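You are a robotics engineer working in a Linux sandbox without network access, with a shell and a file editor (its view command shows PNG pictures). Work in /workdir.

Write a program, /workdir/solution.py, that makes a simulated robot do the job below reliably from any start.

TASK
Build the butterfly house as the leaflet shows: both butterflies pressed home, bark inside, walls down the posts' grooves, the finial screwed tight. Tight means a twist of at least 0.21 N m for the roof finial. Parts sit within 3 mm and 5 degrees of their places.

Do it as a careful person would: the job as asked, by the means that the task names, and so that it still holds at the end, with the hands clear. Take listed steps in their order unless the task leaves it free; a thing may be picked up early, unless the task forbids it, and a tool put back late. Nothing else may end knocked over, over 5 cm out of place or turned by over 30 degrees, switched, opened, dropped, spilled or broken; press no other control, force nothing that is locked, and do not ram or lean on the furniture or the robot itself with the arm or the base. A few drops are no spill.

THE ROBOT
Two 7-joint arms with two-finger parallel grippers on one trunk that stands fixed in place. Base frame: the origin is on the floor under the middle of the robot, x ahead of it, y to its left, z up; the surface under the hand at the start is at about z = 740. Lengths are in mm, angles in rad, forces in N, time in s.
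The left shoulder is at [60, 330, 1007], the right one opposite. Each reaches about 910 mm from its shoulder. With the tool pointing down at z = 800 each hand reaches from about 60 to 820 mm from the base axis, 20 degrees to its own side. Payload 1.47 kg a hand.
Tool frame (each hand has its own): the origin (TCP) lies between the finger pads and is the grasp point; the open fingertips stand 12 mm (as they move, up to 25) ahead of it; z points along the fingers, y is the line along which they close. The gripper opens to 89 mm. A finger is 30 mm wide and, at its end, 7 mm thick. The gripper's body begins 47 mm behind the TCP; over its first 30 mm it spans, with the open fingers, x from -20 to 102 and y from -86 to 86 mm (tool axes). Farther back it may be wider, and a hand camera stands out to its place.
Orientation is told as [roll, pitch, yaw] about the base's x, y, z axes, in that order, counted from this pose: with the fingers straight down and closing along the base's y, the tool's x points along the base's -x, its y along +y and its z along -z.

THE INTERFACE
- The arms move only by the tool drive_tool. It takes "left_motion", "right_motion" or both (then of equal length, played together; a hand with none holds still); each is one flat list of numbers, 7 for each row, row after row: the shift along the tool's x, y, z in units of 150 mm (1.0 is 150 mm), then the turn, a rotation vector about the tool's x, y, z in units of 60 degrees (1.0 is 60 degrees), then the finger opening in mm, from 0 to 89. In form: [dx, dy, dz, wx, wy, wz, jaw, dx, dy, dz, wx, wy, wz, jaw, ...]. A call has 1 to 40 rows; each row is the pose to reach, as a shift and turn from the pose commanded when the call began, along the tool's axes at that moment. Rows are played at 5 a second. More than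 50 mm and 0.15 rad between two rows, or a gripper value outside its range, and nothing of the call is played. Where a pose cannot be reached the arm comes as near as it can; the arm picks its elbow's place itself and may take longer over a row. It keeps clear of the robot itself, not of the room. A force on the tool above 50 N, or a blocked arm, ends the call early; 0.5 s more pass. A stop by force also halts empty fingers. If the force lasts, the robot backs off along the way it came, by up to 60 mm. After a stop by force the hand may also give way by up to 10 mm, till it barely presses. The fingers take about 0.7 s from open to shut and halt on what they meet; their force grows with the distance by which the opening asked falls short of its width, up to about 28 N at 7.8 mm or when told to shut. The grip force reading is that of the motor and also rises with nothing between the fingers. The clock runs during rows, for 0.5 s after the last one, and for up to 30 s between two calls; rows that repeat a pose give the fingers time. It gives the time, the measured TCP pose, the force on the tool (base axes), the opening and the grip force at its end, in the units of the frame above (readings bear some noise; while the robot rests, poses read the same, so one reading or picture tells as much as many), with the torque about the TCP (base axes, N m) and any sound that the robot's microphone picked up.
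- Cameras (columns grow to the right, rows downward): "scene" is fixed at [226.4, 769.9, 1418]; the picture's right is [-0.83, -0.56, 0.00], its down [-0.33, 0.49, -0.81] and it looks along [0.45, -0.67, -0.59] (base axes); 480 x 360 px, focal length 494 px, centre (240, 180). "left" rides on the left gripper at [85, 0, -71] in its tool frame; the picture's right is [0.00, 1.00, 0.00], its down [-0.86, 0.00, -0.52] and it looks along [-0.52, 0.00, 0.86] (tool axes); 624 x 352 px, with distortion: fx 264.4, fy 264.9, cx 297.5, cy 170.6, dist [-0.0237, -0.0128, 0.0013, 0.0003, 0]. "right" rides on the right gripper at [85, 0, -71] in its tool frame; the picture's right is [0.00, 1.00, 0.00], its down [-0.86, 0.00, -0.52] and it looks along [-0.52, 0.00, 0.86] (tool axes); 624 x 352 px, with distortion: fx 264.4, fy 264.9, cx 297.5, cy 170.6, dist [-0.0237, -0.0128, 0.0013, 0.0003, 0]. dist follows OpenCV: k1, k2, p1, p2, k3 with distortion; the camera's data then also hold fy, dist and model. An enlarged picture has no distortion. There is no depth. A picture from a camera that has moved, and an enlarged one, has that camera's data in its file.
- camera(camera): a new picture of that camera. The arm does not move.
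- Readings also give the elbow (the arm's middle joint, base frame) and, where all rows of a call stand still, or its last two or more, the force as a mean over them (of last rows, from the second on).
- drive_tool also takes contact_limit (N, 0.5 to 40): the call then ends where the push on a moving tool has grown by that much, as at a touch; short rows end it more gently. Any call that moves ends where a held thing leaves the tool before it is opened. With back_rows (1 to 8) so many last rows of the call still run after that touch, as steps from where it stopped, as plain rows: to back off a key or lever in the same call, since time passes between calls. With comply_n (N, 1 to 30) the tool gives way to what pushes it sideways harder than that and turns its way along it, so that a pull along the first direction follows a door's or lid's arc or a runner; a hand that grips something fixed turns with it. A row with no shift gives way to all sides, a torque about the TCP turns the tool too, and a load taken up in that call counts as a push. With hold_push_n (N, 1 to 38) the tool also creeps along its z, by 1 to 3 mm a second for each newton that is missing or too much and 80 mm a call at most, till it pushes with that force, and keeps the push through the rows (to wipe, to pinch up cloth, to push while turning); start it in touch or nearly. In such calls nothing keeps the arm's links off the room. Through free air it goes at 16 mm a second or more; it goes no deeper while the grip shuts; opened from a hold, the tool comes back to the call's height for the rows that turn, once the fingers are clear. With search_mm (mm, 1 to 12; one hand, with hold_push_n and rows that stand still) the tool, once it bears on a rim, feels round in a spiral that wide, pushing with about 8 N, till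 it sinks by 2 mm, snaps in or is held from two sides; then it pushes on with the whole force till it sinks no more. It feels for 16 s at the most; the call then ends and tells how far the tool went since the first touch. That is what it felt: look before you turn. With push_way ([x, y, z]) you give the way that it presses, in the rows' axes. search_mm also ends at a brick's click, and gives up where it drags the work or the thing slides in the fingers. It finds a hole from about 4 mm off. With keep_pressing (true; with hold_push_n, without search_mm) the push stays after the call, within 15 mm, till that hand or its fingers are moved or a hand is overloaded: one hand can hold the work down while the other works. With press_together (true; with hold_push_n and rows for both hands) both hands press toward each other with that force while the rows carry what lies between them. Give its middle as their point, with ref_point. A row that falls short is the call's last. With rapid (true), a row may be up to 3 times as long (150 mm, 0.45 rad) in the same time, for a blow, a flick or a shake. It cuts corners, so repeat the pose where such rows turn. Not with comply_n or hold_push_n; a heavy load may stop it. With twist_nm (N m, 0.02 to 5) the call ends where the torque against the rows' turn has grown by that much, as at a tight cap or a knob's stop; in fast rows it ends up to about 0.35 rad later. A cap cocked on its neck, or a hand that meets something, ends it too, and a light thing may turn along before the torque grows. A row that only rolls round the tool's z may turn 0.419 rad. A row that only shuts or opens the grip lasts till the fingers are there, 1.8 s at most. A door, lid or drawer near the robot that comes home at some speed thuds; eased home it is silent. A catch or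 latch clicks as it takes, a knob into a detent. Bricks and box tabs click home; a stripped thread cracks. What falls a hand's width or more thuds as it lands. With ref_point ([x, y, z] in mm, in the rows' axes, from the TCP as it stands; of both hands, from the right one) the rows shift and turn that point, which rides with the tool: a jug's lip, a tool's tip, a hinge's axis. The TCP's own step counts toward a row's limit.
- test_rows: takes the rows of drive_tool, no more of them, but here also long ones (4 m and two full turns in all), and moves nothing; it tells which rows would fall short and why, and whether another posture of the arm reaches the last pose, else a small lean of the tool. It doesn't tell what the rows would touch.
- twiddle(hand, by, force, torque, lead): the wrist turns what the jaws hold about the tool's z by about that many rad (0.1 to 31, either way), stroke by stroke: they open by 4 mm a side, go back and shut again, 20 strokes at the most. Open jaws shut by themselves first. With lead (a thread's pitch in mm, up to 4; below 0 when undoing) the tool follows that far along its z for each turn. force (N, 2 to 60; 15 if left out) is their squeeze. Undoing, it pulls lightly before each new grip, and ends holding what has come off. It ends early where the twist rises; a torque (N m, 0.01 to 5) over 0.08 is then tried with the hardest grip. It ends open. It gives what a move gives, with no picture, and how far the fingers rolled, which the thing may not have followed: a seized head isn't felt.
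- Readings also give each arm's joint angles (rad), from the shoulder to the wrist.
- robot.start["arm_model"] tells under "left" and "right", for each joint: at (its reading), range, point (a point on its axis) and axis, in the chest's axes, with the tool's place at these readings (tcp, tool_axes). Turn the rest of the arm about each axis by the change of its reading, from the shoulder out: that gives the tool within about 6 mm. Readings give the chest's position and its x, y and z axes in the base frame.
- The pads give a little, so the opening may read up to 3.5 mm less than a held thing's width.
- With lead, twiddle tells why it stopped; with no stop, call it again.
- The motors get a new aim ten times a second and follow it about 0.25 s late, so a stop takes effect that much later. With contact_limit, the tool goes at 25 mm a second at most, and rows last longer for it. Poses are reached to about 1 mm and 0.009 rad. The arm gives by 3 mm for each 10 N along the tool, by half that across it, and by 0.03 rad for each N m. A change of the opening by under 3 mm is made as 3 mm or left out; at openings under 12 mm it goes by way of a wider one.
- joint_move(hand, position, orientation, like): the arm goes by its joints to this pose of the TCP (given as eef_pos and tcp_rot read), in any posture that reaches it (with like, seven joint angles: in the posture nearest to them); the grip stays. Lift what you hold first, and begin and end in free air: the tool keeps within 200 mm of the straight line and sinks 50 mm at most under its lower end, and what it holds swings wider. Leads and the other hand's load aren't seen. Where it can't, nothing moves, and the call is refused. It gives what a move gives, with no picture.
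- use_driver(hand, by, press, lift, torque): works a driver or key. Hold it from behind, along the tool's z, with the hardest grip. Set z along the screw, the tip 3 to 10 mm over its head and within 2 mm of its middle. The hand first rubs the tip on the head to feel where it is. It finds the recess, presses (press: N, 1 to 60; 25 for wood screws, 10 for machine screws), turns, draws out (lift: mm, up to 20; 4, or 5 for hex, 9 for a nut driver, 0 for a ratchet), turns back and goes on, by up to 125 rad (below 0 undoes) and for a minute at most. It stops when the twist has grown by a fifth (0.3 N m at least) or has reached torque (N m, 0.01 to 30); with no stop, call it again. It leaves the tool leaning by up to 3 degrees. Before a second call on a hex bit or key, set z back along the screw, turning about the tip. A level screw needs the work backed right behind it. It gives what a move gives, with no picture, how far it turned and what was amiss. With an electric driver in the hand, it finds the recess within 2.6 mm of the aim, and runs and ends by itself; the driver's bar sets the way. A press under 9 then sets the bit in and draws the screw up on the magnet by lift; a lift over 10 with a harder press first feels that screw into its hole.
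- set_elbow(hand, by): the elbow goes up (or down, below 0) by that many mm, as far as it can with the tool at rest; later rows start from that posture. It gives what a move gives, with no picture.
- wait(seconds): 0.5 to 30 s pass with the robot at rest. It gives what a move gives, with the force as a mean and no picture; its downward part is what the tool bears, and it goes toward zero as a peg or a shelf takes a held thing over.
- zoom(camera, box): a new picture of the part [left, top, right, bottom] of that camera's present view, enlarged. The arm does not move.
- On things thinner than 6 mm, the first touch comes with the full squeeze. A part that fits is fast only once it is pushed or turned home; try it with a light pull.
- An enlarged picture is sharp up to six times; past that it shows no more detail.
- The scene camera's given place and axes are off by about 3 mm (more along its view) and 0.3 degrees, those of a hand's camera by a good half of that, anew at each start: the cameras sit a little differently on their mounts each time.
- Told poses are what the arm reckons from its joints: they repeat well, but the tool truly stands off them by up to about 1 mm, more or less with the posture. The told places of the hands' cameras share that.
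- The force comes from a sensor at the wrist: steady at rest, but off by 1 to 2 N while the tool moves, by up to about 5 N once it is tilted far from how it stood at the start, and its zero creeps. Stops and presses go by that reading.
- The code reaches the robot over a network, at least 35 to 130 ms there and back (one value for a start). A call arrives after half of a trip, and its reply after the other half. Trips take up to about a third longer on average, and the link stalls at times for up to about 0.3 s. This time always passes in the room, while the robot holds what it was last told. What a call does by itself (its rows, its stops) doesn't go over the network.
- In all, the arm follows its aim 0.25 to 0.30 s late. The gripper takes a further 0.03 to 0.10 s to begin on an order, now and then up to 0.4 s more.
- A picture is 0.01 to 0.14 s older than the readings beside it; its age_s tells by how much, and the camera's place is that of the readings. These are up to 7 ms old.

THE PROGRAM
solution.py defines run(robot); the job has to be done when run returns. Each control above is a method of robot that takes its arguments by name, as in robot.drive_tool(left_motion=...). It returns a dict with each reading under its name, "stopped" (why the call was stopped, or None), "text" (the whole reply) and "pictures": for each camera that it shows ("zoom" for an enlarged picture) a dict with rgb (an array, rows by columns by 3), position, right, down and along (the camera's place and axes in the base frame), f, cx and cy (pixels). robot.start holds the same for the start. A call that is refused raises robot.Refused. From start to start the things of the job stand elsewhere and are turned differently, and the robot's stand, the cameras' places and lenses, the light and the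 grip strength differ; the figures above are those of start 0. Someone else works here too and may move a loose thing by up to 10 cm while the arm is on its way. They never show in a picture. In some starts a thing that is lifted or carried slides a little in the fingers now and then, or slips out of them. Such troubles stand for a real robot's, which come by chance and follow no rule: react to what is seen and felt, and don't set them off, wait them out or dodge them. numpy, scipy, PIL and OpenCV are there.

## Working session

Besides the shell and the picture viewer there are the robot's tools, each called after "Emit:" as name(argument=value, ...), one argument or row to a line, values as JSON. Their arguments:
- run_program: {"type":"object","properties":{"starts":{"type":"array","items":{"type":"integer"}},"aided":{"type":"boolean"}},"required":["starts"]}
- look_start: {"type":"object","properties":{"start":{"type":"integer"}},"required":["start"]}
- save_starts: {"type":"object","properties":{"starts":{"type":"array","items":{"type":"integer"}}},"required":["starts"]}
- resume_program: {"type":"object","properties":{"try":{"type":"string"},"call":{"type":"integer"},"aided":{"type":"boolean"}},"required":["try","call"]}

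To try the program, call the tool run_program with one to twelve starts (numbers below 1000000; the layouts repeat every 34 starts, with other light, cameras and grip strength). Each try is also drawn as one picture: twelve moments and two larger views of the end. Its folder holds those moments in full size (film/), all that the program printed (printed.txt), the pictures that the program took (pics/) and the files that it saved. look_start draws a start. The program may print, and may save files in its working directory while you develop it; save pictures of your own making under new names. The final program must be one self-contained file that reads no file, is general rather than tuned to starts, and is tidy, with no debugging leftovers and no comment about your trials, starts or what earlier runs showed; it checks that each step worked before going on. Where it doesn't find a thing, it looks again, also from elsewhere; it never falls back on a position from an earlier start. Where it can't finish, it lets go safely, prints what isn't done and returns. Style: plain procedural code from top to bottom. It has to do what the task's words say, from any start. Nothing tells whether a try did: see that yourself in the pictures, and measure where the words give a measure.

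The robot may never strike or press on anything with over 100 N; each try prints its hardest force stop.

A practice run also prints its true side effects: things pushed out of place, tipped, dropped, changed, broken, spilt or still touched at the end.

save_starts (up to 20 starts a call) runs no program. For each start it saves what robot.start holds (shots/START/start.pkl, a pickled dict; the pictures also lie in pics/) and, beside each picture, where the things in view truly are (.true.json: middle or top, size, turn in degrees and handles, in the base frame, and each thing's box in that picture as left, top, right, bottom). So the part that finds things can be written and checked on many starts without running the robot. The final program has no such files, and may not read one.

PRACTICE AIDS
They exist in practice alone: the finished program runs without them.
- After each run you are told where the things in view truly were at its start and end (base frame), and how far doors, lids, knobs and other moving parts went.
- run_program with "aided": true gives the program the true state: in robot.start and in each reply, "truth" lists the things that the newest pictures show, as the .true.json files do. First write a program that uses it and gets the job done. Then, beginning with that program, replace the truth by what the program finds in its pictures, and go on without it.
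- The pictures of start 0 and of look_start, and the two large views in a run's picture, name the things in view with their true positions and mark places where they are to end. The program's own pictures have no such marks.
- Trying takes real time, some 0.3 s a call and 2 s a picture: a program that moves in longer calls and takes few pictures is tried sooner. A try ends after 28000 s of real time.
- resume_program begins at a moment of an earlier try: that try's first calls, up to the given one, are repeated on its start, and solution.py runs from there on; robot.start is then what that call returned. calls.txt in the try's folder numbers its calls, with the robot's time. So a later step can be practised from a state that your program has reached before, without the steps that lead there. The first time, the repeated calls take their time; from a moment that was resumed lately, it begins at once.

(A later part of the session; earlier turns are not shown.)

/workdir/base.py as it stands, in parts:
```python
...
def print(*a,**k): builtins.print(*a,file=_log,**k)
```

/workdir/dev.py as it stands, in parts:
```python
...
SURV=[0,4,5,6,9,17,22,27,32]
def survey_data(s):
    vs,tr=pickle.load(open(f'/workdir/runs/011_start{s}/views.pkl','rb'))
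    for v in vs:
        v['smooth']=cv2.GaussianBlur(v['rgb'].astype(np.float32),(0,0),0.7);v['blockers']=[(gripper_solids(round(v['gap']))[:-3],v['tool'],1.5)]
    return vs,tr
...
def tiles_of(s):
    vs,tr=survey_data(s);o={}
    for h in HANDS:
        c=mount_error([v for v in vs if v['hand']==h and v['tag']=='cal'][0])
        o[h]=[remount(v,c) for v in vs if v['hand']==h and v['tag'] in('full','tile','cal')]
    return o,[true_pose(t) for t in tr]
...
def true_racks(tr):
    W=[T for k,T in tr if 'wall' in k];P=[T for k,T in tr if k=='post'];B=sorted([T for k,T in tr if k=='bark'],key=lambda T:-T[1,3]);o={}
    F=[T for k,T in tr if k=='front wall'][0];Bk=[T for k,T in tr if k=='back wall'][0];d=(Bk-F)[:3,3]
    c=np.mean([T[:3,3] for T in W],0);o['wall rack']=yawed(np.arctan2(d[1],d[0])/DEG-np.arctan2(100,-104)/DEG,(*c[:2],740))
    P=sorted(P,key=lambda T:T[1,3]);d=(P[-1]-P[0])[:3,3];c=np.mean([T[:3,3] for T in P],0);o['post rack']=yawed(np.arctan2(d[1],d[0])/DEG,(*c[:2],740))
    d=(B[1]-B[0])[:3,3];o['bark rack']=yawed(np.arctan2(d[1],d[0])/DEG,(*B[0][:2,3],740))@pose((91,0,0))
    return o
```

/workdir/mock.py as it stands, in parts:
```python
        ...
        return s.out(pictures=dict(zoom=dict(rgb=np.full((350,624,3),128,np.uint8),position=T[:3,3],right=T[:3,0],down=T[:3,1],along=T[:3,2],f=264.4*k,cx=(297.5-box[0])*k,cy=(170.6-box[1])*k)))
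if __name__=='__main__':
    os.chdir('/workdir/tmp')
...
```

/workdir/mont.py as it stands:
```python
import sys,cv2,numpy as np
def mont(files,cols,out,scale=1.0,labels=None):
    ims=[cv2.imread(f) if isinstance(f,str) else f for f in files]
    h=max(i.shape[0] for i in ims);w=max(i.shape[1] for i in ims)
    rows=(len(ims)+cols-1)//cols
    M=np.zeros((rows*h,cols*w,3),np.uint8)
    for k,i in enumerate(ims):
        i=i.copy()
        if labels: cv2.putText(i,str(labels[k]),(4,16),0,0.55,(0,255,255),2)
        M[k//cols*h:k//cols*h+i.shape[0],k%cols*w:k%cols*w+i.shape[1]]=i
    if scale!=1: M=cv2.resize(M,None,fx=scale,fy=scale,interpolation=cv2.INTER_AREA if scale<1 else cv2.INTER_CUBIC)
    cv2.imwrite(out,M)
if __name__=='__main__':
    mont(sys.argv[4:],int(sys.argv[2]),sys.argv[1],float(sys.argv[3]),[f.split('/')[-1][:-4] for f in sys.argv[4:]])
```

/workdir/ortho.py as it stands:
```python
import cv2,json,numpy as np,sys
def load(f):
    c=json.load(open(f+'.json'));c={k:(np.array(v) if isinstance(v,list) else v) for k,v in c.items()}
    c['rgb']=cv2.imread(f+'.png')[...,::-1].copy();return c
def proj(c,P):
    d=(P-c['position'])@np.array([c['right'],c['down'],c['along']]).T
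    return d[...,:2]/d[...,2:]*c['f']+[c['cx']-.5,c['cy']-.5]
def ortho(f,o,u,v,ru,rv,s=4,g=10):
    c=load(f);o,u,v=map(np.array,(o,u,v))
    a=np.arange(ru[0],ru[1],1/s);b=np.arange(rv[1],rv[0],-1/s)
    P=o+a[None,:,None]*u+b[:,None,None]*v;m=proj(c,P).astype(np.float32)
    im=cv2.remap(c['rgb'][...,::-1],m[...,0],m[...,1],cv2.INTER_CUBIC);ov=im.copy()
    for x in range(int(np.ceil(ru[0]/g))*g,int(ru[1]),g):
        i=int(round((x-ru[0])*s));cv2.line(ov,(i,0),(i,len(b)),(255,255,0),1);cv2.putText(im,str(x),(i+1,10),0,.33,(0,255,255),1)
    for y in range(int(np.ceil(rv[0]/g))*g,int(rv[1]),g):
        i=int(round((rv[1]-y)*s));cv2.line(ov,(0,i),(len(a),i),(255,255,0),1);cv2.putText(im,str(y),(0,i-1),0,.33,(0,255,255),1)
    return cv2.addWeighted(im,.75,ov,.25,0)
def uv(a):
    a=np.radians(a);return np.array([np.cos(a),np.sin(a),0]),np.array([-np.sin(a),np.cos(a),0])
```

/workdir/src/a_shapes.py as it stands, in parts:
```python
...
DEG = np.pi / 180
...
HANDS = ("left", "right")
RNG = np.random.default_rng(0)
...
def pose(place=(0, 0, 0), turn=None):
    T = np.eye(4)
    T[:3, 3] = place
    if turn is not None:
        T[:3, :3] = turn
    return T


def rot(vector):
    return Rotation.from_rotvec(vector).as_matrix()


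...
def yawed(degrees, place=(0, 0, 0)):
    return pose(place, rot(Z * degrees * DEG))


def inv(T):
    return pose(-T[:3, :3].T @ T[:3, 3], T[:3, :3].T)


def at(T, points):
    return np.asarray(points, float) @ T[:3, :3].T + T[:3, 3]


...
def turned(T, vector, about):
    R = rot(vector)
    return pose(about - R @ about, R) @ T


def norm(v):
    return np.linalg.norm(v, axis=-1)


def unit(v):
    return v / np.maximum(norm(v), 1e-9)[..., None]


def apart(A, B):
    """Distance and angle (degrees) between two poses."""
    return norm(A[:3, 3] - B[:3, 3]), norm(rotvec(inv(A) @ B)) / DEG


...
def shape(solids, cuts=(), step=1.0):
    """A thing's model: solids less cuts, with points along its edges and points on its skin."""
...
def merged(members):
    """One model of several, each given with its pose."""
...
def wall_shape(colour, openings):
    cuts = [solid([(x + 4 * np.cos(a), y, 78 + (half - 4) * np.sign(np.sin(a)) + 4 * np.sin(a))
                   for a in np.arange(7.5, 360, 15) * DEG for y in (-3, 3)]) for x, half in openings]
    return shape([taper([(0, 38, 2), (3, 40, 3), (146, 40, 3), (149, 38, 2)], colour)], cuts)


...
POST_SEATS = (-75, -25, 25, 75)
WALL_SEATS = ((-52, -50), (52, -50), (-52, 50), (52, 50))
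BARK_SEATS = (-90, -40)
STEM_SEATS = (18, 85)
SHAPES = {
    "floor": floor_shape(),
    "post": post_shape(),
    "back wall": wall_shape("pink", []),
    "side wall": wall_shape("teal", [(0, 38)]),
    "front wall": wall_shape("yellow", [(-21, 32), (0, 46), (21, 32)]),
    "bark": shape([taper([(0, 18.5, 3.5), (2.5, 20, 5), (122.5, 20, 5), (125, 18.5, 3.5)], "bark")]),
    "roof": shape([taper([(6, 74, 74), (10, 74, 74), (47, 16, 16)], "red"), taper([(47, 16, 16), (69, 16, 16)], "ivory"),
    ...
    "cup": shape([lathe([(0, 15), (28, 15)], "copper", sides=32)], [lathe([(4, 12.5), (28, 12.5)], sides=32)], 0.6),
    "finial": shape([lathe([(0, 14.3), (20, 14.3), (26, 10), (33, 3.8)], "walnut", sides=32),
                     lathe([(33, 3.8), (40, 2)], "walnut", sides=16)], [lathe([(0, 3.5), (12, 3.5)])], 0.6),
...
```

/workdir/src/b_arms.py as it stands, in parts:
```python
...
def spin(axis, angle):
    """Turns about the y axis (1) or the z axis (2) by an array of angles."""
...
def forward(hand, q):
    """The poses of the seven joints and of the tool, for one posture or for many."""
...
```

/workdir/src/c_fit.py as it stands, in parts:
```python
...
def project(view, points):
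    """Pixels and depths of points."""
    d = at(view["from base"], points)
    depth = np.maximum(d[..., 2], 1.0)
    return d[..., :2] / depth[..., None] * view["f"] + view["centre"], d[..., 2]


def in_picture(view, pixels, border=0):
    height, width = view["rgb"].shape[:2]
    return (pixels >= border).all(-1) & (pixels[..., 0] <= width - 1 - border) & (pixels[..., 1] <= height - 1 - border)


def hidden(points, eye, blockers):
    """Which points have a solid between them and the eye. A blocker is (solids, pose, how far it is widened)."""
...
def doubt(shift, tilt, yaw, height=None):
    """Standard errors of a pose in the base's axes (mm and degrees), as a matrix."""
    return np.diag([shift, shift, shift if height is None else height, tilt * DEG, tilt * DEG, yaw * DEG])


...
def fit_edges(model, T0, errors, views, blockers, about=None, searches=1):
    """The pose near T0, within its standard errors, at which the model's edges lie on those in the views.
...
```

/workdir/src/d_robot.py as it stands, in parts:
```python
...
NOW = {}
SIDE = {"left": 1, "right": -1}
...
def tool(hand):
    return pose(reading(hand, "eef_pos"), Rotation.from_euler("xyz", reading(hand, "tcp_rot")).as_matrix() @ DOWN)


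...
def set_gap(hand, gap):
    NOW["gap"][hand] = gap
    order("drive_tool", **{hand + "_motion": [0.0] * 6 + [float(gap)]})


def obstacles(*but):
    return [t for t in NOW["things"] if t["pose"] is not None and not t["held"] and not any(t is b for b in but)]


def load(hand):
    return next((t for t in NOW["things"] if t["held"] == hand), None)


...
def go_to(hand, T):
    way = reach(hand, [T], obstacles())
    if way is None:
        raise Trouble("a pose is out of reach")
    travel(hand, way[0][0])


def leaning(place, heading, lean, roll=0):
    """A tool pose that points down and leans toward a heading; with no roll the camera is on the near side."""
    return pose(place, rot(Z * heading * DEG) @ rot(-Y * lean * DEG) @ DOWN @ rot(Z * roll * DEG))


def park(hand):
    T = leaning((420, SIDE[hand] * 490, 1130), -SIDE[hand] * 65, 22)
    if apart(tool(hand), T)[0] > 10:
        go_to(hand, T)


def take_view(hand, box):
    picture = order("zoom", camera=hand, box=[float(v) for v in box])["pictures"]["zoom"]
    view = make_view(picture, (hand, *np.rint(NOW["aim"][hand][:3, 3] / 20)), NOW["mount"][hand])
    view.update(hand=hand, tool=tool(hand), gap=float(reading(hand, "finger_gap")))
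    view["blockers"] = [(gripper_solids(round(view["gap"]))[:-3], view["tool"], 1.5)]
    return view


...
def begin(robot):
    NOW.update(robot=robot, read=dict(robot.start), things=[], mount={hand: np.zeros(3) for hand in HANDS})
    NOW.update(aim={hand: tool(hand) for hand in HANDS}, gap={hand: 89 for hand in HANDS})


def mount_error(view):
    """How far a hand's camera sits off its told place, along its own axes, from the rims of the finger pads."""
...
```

View /workdir/tmp/a.png

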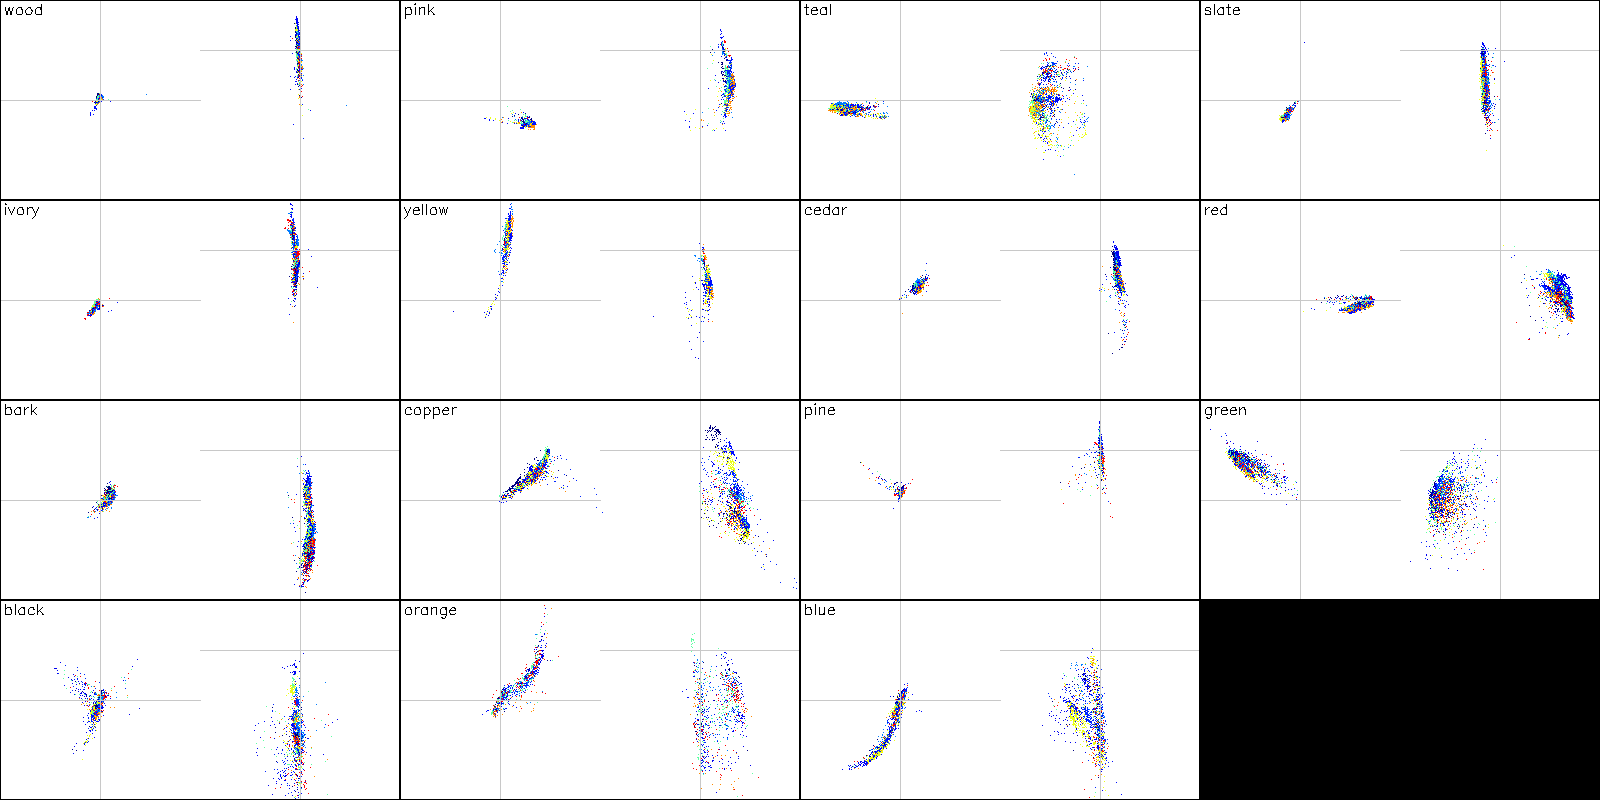

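```bash
cd /workdir; cat > src/e_find.py <<'E'


# ---------------------------------------------------------------- finding things

# Brightness, red less green and green less blue (logarithms, counted from the bench's wood), and their spreads.
TINTS = {"wood": (-0.08, -0.01, 0, 0.3, 0.03, 0.04), "ivory": (0.1, -0.11, -0.16, 0.35, 0.04, 0.06),
         "slate": (-0.5, -0.22, -0.25, 0.3, 0.04, 0.04), "pink": (-0.45, 0.41, -0.34, 0.3, 0.08, 0.07),
         "teal": (-0.75, -0.75, -0.12, 0.4, 0.2, 0.08), "yellow": (-0.4, 0.1, 0.9, 0.3, 0.08, 0.3),
         "cedar": (-0.35, 0.25, 0.19, 0.25, 0.05, 0.06), "red": (-0.66, 0.87, -0.07, 0.3, 0.16, 0.08),
         "brown": (-1.2, 0.17, 0.05, 0.4, 0.09, 0.07), "copper": (-0.6, 0.52, 0.45, 0.6, 0.17, 0.22),
         "green": (-0.68, -0.7, 0.45, 0.35, 0.25, 0.17), "navy": (-0.8, -0.33, -0.7, 0.45, 0.18, 0.25),
         "black": (-1.4, -0.05, -0.1, 0.45, 0.08, 0.14)}
MIXES = {"orange": ("copper", "cedar", "black", "brown"), "blue": ("navy", "slate", "black"), "pine": (),
         "black": ("black", "brown"), "copper": ("copper", "cedar"), "wall": ("teal", "pink", "yellow"),
         "paper": ("ivory", "red", "cedar", "brown", "black", "teal", "yellow", "pink")}
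WALLS = ("side wall", "back wall", "front wall")
BUTTERFLIES = ("orange butterfly", "blue butterfly")
# For each rack: the kinds that a seat takes, and where such a part sits.
SEATS = {"post rack": [(("post",), pose((x, 0, 9))) for x in POST_SEATS],
         "wall rack": [(WALLS, pose((x, y, 6.5))) for x, y in WALL_SEATS],
         "bark rack": [(("bark",), yawed(90, (x, 0, 8))) for x in BARK_SEATS]
         + [(BUTTERFLIES, pose((x, 0, 7))) for x in STEM_SEATS]}
STOCKED = {rack: merged([(SHAPES[rack], np.eye(4))] + [(wall_shape("wall", []) if kinds == WALLS else SHAPES[kinds[0]], T)
                                                       for kinds, T in seats if kinds != BUTTERFLIES])
           for rack, seats in SEATS.items()}
# How a loose part may rest: its tilt, its roll about its own axis and how far something props it up.
RESTS = {"cup": ((0, 0, 0), (90, 0, 0), (180, 0, 0)), "finial": ((91, 0, 0), (0, 0, 0), (122, 0, 0)),
         "post": ((90, 0, 0),), "bark": ((90, 0, 0), (90, 90, 0)), **dict.fromkeys(WALLS, ((90, 0, 0),)),
         **dict.fromkeys(BUTTERFLIES, ((80, 0, 0), (75, 180, 0), (70, 90, 0), (70, -90, 0), (180, 0, 0), (105, 0, 0)))}
STATIONS = ((575, 230, 0, 28), (500, 160, 35, 30), (640, 400, -25, 30), (690, 170, 0, 38))


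def add_thing(kind):
    NOW["things"].append(dict(kind=kind, pose=None, base=None, held=None, done=False))
    return NOW["things"][-1]


def things_of(*kinds):
    return [t for t in NOW["things"] if t["kind"] in kinds]


def set_pose(thing, T):
    """Notes where a thing is; whatever sits in it goes along."""
    for other in NOW["things"]:
        if other["base"] is thing:
            other["pose"] = None if T is None else T @ other["seat"]
    thing["pose"] = T


def seat_in(thing, base, T):
    thing.update(pose=T, base=base, seat=inv(base["pose"]) @ T if base else None, held=None)


def blockers(*but):
    return [(SHAPES[t["kind"]]["solids"], t["pose"], 1.0 if not any(t is b["base"] for b in but) else -0.1)
            for t in obstacles(*but) if t["kind"] != "leaflet"]


def resting(kind, tilt, roll, raised):
    """The pose of a part at rest, counted from the spot on the table under its middle."""
    R = rot(X * tilt * DEG) @ rot(Z * roll * DEG)
    middle = R @ SHAPES[kind]["middle"]
    return pose((-middle[0], -middle[1], raised - (SHAPES[kind]["corners"] @ R.T)[:, 2].min()), R)


def twins(kind, T):
    """The poses that look nearly the same as this one."""
    turns = {"floor": [Z * np.pi], "post": [Z * k * np.pi / 2 for k in (1, 2, 3)], "bark rack": [Z * np.pi]}.get(kind, [])
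    poses = [T] + [T @ turned(np.eye(4), turn, SHAPES[kind]["middle"]) for turn in turns]
    if T[2, 2] < 0.5 and kind in ("post", "cup", "side wall", "front wall"):
        poses += [U @ turned(np.eye(4), Y * np.pi, SHAPES[kind]["middle"]) for U in poses]
    return poses


def evidence(view, colours):
    """For each colour a map that is 1 where the picture shows it, -1 on bare wood and 0 where something is known."""
    if "shares" not in view:
        log = np.log((view["smooth"] + 10) / (NOW["wood"][view["hand"]] + 10)).astype(np.float32)
        tint = np.stack([log.mean(-1), log[..., 0] - log[..., 1], log[..., 1] - log[..., 2]], -1)
        likely = {name: (1 + (((tint - np.float32(v[:3])) / np.float32(v[3:])) ** 2).sum(-1) / 6) ** -5 / np.prod(v[3:])
                  for name, v in TINTS.items()}
        total = sum(likely.values()) + 0.3
        view["shares"] = {name: value / total for name, value in likely.items()}
    maps = [1.3 * sum(view["shares"][name] for name in MIXES.get(c, (c,))) - 0.7 * view["shares"]["wood"] - 0.3
            if c != "pine" else 0 * view["shares"]["wood"] for c in colours]
    return np.array(maps)


def unexplained(view, known):
    """A mask of the pixels that show none of the known things."""
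    mask = np.ones(view["rgb"].shape[:2], np.uint8)
    for solids, T, _ in known + view["blockers"]:
        for piece in solids:
            pixels, depth = project(view, at(T, piece["points"]))
            if (depth > 5).sum() > 2:
                cv2.fillConvexPoly(mask, cv2.convexHull(np.rint(pixels[depth > 5].clip(-9000, 9000)).astype(np.int32)), 0)
    return cv2.erode(mask, np.ones((3, 3), np.uint8))


def colour_scorer(model, view, known):
    """A function that rates poses by how well the model's colours fill their patch of the picture, and no more."""
    few = slice(None, None, len(model["skin"]) // 220 + 1)
    skin, normal, area = model["skin"][few], model["normal"][few], model["area"][few]
    colours, index = np.unique(model["colour"][few], return_inverse=True)
    maps = np.pad(evidence(view, colours) * unexplained(view, known), ((0, 0), (1, 1), (1, 1)))

    def score(poses):
        R, place = poses[:, :3, :3], poses[:, None, :3, 3]
        weight = np.maximum((unit((view["eye"] - place) @ R - skin) * normal).sum(-1), 0) * area
        total = 0
        for scale, sign in ((1, 1), (1.6, -0.4)):
            points = (skin.mean(0) + (skin - skin.mean(0)) * scale) @ R.transpose(0, 2, 1) + place
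            x, y = np.rint(project(view, points)[0] + 1).clip(0, (maps.shape[2] - 1, maps.shape[1] - 1)).astype(int).T
            total = total + sign * (maps[index, y.T, x.T] * weight).sum(1)
        return total / weight.sum(1)
    return score, maps[:, 1:-1, 1:-1], skin, index


def candidates(kind, view, known):
    """Likely poses of a thing on the table, with their colour scores."""
    model = STOCKED.get(kind, SHAPES[kind])
    score, maps, skin, index = colour_scorer(model, view, known)
    key = np.argmin([(m > 0.5).mean() + 9 * ((index == k).mean() < 0.1 or m.max() < 0.5) for k, m in enumerate(maps)])
    rows, columns = np.nonzero(maps[key] > 0.5)
    if len(rows) < 4:
        return []
    rays = np.c_[(np.c_[columns, rows] - view["centre"]) / view["f"], np.ones(len(rows))] @ view["from base"][:3, :3]
    spots = view["eye"] + rays * (TABLE + 20 - view["eye"][2]) / np.minimum(rays[:, 2:], -0.01)
    cell, crowd = np.unique(np.rint(spots[:, :2] / model["size"] * 3), axis=0, return_inverse=True, return_counts=True)[1:]
    chance = (spots[:, 0] > 340) * (spots[:, 0] < 1100) * (np.abs(spots[:, 1]) < 850) * np.minimum(1, 25 / crowd[cell])
    if not chance.any():
        return []
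    found = []
    for rest in RESTS.get(kind, ((0, 0, 0),)):
        def poses(tries):
            T = np.tile(np.eye(4), (len(tries), 1, 1))
            T[:, :3, :3], T[:, :2, 3], T[:, 2, 3] = spin(2, tries[:, 2]), tries[:, :2], TABLE
            return T @ resting(kind, *rest)

        tries = np.c_[np.zeros((1500, 2)), RNG.uniform(-np.pi, np.pi, 1500) * (0.2 if kind == "leaflet" else 1)]
        points = np.einsum("nij,nj->ni", poses(tries)[:, :3], np.c_[RNG.choice(skin[index == key], 1500), np.ones(1500)])
        ray = rays[RNG.choice(len(rays), 1500, p=chance / chance.sum())]
        tries[:, :2] = (view["eye"] + ray * (points[:, 2:] - view["eye"][2]) / ray[:, 2:] - points)[:, :2]
        scores = score(poses(tries))
        for _ in range(4):
            best, spread = tries[scores.argmax()], np.array([0.09 * model["size"]] * 2 + [0.25])
            scores[(norm(tries[:, :2] - best[:2]) < 0.3 * model["size"]) & (np.cos(tries[:, 2] - best[2]) > 0.7)] = -9
            for shrink in (1, 0.6, 0.35, 0.2):
                near = best + np.r_[np.zeros((1, 3)), RNG.normal(size=(70, 3)) * spread * shrink]
                rated = score(poses(near))
                best = near[rated.argmax()]
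            found.append((rated.max(), poses(best[None])[0], view))
    return found


def close_views(hand, kind, T):
    """An enlarged view of a thing and, if it is large, one of its top."""
    corners = STOCKED.get(kind, SHAPES[kind])["corners"]
    views = [zoom(hand, at(T, corners), 1.15 + 14 / SHAPES[kind]["size"])]
    if kind in ("post", "bark", *WALLS):
        views.append(zoom(hand, at(T, corners[corners[:, 2] > corners[:, 2].max() - 12]), 1.6))
    return views


def identify(kind, poses, errors, views, known):
    """Of these poses and their twins, the fit that the views bear out best."""
    model = STOCKED.get(kind, SHAPES[kind])
    score = colour_scorer(model, views[0], known)[0]
    fits = [fit_edges(model, T, errors, views, known, searches=2) for U in poses for T in twins(kind, U)]
    for fit in fits:
        fit["colour"] = score(fit["pose"][None])[0]
        fit["merit"] = fit["match"] * min(1, fit["length"] / 300) + 0.4 * min(fit["colour"], 0.7)
    return max(fits, key=lambda fit: fit["merit"])


def is_plain(fit, kind):
    """Whether a fit leaves no doubt that the thing is there."""
    return fit["match"] > 0.55 and fit["colour"] > 0.15 and fit["merit"] > 0.75


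def find(thing, views):
    """Looks for a thing in overviews from where the hands stand, and checks the likely places in enlarged views."""
    kind, known = thing["kind"], blockers(thing)
    size = SHAPES[kind]["size"]
    ranked = sorted((c for view in views for c in candidates(kind, view, known)), key=lambda c: -c[0])
    fits = []
    for _ in range(4):
        if not ranked or ranked[0][0] < 0.2 or (fits and max(f["merit"] for f in fits) > 0.95):
            break
        best, T, view = ranked[0]
        middle = at(T, SHAPES[kind]["middle"])
        same = [c[2] is view and norm(at(c[1], SHAPES[kind]["middle"]) - middle) < 0.3 * size for c in ranked]
        poses = [c[1] for c, near in zip(ranked, same) if near and c[0] > best - 0.3][:6 if size < 100 else 2]
        errors = doubt(3, 4, 7, 1.5) if size < 100 else doubt(4, 0.3, 2, 1.5)
        fits.append(identify(kind, poses, errors, close_views(view["hand"], kind, T), known))
        ranked = [c for c, near in zip(ranked, same) if not near]
    fits = [fit for fit in fits if is_plain(fit, kind)]
    if fits:
        set_pose(thing, max(fits, key=lambda fit: fit["merit"])["pose"])


def read_rack(rack, hands):
    """Finds the parts that stand in a rack's seats."""
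    hand = min(hands, key=lambda h: norm(at(tool(h), CAMERA[:3, 3]) - rack["pose"][:3, 3]))
    seats = [(kinds, rack["pose"] @ T) for kinds, T in SEATS[rack["kind"]]]
    for kinds, T in seats:
        wanted = {t["kind"]: t for t in things_of(*kinds) if t["pose"] is None and t["base"] is None and not t["held"]}
        if not wanted or kinds == BUTTERFLIES or any(norm(t["pose"][:3, 3] - T[:3, 3]) < 8 for t in obstacles()):
            continue
        known = [(SHAPES[rack["kind"]]["solids"], rack["pose"], -0.1)]
        known += [(SHAPES[k[0]]["solids"], U, 1.0) for k, U in seats if U is not T and k == kinds]
        views = close_views(hand, kinds[0], T)
        in_front = [b for b in known[1:] if norm(b[1][:3, 3] - views[0]["eye"]) < norm(T[:3, 3] - views[0]["eye"])]
        kind = max(wanted, key=lambda k: colour_scorer(SHAPES[k], views[0], in_front)[0](T[None])[0])
        fit = identify(kind, [T], doubt(1.2, 1.2, 1, 0.7), views, known[:1] + in_front)
        if fit["match"] > 0.55:
            seat_in(wanted[kind], rack, fit["pose"])


def overview(hand):
    """A view of the bench from a hand; the first one also gauges the camera."""
    if hand not in NOW["gauged"]:
        error = mount_error(take_view(hand, (130, 200, 470, 352)))
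        if error is not None:
            NOW["mount"][hand] = error
            NOW["gauged"].add(hand)
    view = take_view(hand, (45, 0, 555, 288))
    if hand not in NOW["wood"]:
        bench = np.array(list(itertools.product(range(430, 850, 10), range(-550, 550, 10), [TABLE])))
        pixels = project(view, bench)[0]
        x, y = pixels[in_picture(view, pixels) & ~hidden(bench, view["eye"], view["blockers"])].astype(int).T
        NOW["wood"][hand] = np.median(view["smooth"][y, x], axis=0)
    return view


def look_for_lost():
    """Looks over the bench, from more and more places, until every thing's pose is known."""
    def lost():
        return [t for t in NOW["things"] if t["pose"] is None and t["base"] is None and not t["held"]]

    hands = [hand for hand in HANDS if not load(hand)]
    for x, y, heading, lean in STATIONS:
        if not lost():
            break
        for hand in sorted(HANDS, key=lambda h: SIDE[h] * tool(h)[1, 3]):
            if hand in hands:
                if NOW["gap"][hand] < 89:
                    set_gap(hand, 89)
                go_to(hand, leaning((x, SIDE[hand] * y, 1150), SIDE[hand] * heading, lean, 180))
            else:
                park(hand)
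        views = [overview(hand) for hand in hands]
        for thing in lost():
            if thing["kind"] in ("leaflet", "floor", *SEATS):
                find(thing, views)
        for rack in things_of(*SEATS):
            if rack["pose"] is not None:
                read_rack(rack, hands)
        for thing in lost():
            if thing["kind"] not in ("leaflet", "floor", *SEATS):
                find(thing, views)
    return not lost()
E
python3 - <<'E'
s=open('/workdir/src/a_shapes.py').read()
s=s.replace('3.5)], "bark")','3.5)], "brown")').replace('"walnut"','"brown"')
open('/workdir/src/a_shapes.py','w').write(s)
s=open('/workdir/src/d_robot.py').read()
s=s.replace('''gap={hand: 89 for hand in HANDS})''','''gap={hand: 89 for hand in HANDS}, wood={}, gauged=set())''')
open('/workdir/src/d_robot.py','w').write(s)
s=open('/workdir/mock.py').read()
s=s.replace('''if __name__''','''class SurveyRobot(Robot):
    "zooms are made from the saved tiles (first station only)"
    def __init__(s,n):
        super().__init__(n);s.vs=D.survey_data(n)[0];s.zooms=0
        for h in D.HANDS: s.r[h+'_finger_gap']=[v for v in s.vs if v['hand']==h][0]['gap']
    def out(s,**k):
        r=super().out(**k)
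        for h in D.HANDS:
            T=[v for v in s.vs if v['hand']==h][0]['tool']
            if D.norm(T[:3,3]-r[h+'_eef_pos'])<4: r[h+'_eef_pos']=T[:3,3].tolist();r[h+'_tcp_rot']=Rotation.from_matrix(T[:3,:3]@D.DOWN).as_euler('xyz').tolist()
        return r
    def zoom(s,camera,box):
        s.zooms+=1;vs=[v for v in s.vs if v['hand']==camera and v['tag']!='park'];C=D.inv(vs[0]['from base'])
        if D.norm(D.forward(camera,s.q[camera])[7][:3,3]-vs[0]['tool'][:3,3])>4: return super().zoom(camera,box)
        if tuple(box)==(130,200,470,352):
            v=vs[-1];return s.out(pictures=dict(zoom=dict(rgb=v['rgb'],position=C[:3,3],right=C[:3,0],down=C[:3,1],along=C[:3,2],f=v['f'],cx=v['centre'][0]+.5,cy=v['centre'][1]+.5)))
        c=(np.reshape(box,(2,2))-(297.5,170.6))/264.4;u=c.copy()
        for _ in range(8): r2=(u**2).sum(1,keepdims=True);u=c/(1-.0237*r2-.0128*r2**2)
        f=min(624/(u[1,0]-u[0,0]),350/(u[1,1]-u[0,1]));cc=np.array([312,175])-u.mean(0)*f
        xy=(np.stack(np.meshgrid(np.arange(624)+.5,np.arange(350)+.5),-1)-cc)/f;im=np.zeros((350,624,3),np.uint8)
        for v in sorted(vs,key=lambda v:v['f']):
            px=xy*v['f']+v['centre'];ok=D.in_picture(v,px);src=v['rgb'] if v['f']<1.5*f else D.cv2.GaussianBlur(v['rgb'],(0,0),.6*v['f']/f)
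            im[ok]=D.cv2.remap(src,px.astype(np.float32),None,D.cv2.INTER_CUBIC)[ok]
        return s.out(pictures=dict(zoom=dict(rgb=im,position=C[:3,3],right=C[:3,0],down=C[:3,1],along=C[:3,2],f=f,cx=cc[0],cy=cc[1])))
if __name__''')
open('/workdir/mock.py','w').write(s)
E
cat >> dev.py <<'E'
ALL=("leaflet","floor","wall rack","bark rack","post rack","roof","side wall","side wall","back wall","front wall","post","post","post","post","bark","bark","orange butterfly","blue butterfly","cup","finial")
def versus(thing,tr):
    "distance of the middle and angle to the nearest true pose"
    k=thing['kind'];c=[T for j,T in tr if j==k]
    if not c or thing['pose'] is None: return (0,0)
    m=SHAPES[k]['middle'];T=thing['pose'];U=min(c,key=lambda U:norm(at(U,m)-at(T,m)))
    n={'roof':4,'cup':72,'bark':2,'post rack':2,'wall rack':2}.get(k,2 if 'wall' in k else 1)
    return norm(at(U,m)-at(T,m)),(min(apart(U,T@yawed(360*i/n))[1] for i in range(n)) if k!='finial' else abs(np.arccos(T[2,2])-np.arccos(U[2,2]))/DEG)
E
cat > t5.py <<'E'
import dev,mock
from dev import *
dev.STATIONS=STATIONS[:1]
_id=dev.identify
def ident(kind,poses,*a):
    t=time.time();f=_id(kind,poses,*a);d=versus(dict(kind=kind,pose=f['pose']),tr)
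    LOG.append(f"{kind[:6]}{'R' if 'rack' in kind else ''} m{f['match']:.2f} c{f['colour']:.2f} ({d[0]:.0f},{d[1]:.0f})"+('!!' if d[0]>4 or d[1]>4 else ''));return f
dev.identify=ident
for s in map(int,sys.argv[1:]) if sys.argv[1:] else SURV:
    r=mock.SurveyRobot(s);begin(r);tr=tiles_of(s)[1];tr=tr+list(true_racks(tr).items());LOG=[]
    for k in ALL: add_thing(k)
    t=time.time();look_for_lost()
    print(s,'%.0fs'%(time.time()-t),r.zooms,'LOST',[t['kind'] for t in NOW['things'] if t['pose'] is None],'; '.join(LOG))
    pickle.dump(NOW['things'],open(f'tmp/things{s}.pkl','wb'))
E
OMP_NUM_THREADS=1 python3 t5.py 0 4 9
```

```text
0 16s 45 LOST ['leaflet'] leafle m0.23 c-1.37 (0,0); leafle m0.26 c0.36 (0,0); leafle m0.18 c0.77 (0,0); leafle m0.45 c0.37 (0,0); floor m0.90 c1.01 (2,0); wall rR m0.80 c0.93 (3,2); bark rR m0.88 c0.67 (1,0); post rR m0.72 c0.36 (51,0)!!; post rR m0.24 c0.02 (53,57)!!; post rR m0.19 c0.12 (81,88)!!; side w m0.82 c0.32 (3,2); front  m0.82 c0.07 (3,2); back w m0.87 c0.45 (1,2); side w m0.79 c0.41 (2,2); bark m0.94 c0.33 (1,0); bark m0.86 c0.11 (1,0); post m0.10 c0.03 (50,1)!!; post m0.88 c0.11 (2,0); post m0.89 c0.12 (2,0); post m0.91 c0.29 (2,0); roof m0.93 c1.03 (1,0); post m0.30 c0.76 (297,118)!!; post m0.30 c0.75 (180,90)!!; post m0.60 c0.41 (463,117)!!; orange m0.76 c0.89 (2,1); blue b m0.72 c0.78 (1,1); cup m0.86 c1.20 (2,4); finial m0.78 c0.66 (1,1)
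4 28s 69 LOST ['leaflet', 'post rack', 'post', 'post', 'post', 'post', 'finial'] leafle m0.22 c0.89 (0,0); leafle m0.17 c0.60 (0,0); leafle m0.28 c0.04 (0,0); leafle m0.19 c1.13 (0,0); floor m0.85 c0.98 (1,0); wall rR m0.82 c0.97 (3,2); bark rR m0.84 c0.84 (2,0); post rR m0.63 c0.08 (1,0); post rR m0.20 c0.34 (39,41)!!; post rR m0.32 c0.30 (13,15)!!; post rR m0.23 c0.27 (72,70)!!; side w m0.78 c0.09 (4,2)!!; front  m0.81 c0.04 (4,2)!!; back w m0.72 c0.49 (2,2); side w m0.77 c0.26 (2,2); bark m0.90 c0.25 (1,1); bark m0.77 c0.16 (2,1); roof m0.89 c1.06 (1,0); post m0.34 c0.72 (102,93)!!; post m0.30 c0.72 (429,93)!!; post m0.24 c0.69 (367,93)!!; post m0.20 c0.66 (360,136)!!; post m0.34 c0.71 (102,93)!!; post m0.04 c0.69 (367,153)!!; post m0.25 c0.69 (376,93)!!; post m0.05 c0.68 (400,90)!!; post m0.25 c0.77 (444,93)!!; post m0.33 c0.71 (102,93)!!; post m0.24 c0.69 (367,93)!!; post m0.21 c0.67 (378,106)!!; post m0.28 c0.77 (441,106)!!; post m0.35 c0.71 (102,93)!!; post m0.20 c0.64 (361,136)!!; post m0.18 c0.68 (377,93)!!; orange m0.76 c0.70 (2,1); blue b m0.63 c0.64 (2,1); blue b m0.38 c0.26 (30,124)!!; blue b m0.05 c0.20 (1169,178)!!; cup m0.78 c1.33 (1,3); finial m0.37 c0.75 (9,82)!!; finial m0.36 c0.17 (424,1)!!; finial m0.48 c0.19 (399,16)!!; finial m0.38 c-0.00 (362,30)!!
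9 13s 40 LOST ['leaflet', 'blue butterfly'] leafle m0.18 c0.37 (0,0); leafle m0.21 c0.91 (0,0); leafle m0.18 c0.26 (0,0); leafle m0.17 c-0.06 (0,0); floor m0.94 c0.96 (4,0); wall rR m0.74 c0.69 (5,1)!!; bark rR m0.84 c0.85 (1,0); post rR m0.88 c0.75 (4,0); side w m0.71 c0.57 (4,1); back w m0.68 c0.67 (5,2)!!; front  m0.72 c0.06 (4,2)!!; side w m0.70 c0.16 (5,2)!!; bark m0.82 c0.17 (1,1); bark m0.80 c-0.00 (1,0); post m0.87 c0.49 (4,1); post m0.89 c0.37 (3,1); post m0.92 c0.12 (3,1); post m0.87 c0.32 (3,1); roof m0.89 c0.99 (3,1); orange m0.71 c0.80 (416,67)!!; blue b m0.30 c0.66 (568,127)!!; blue b m0.27 c0.57 (538,173)!!; blue b m0.30 c0.59 (592,119)!!; blue b m0.30 c0.62 (643,129)!!; cup m0.84 c1.10 (3,178)!!; finial m0.72 c0.78 (4,1)
```

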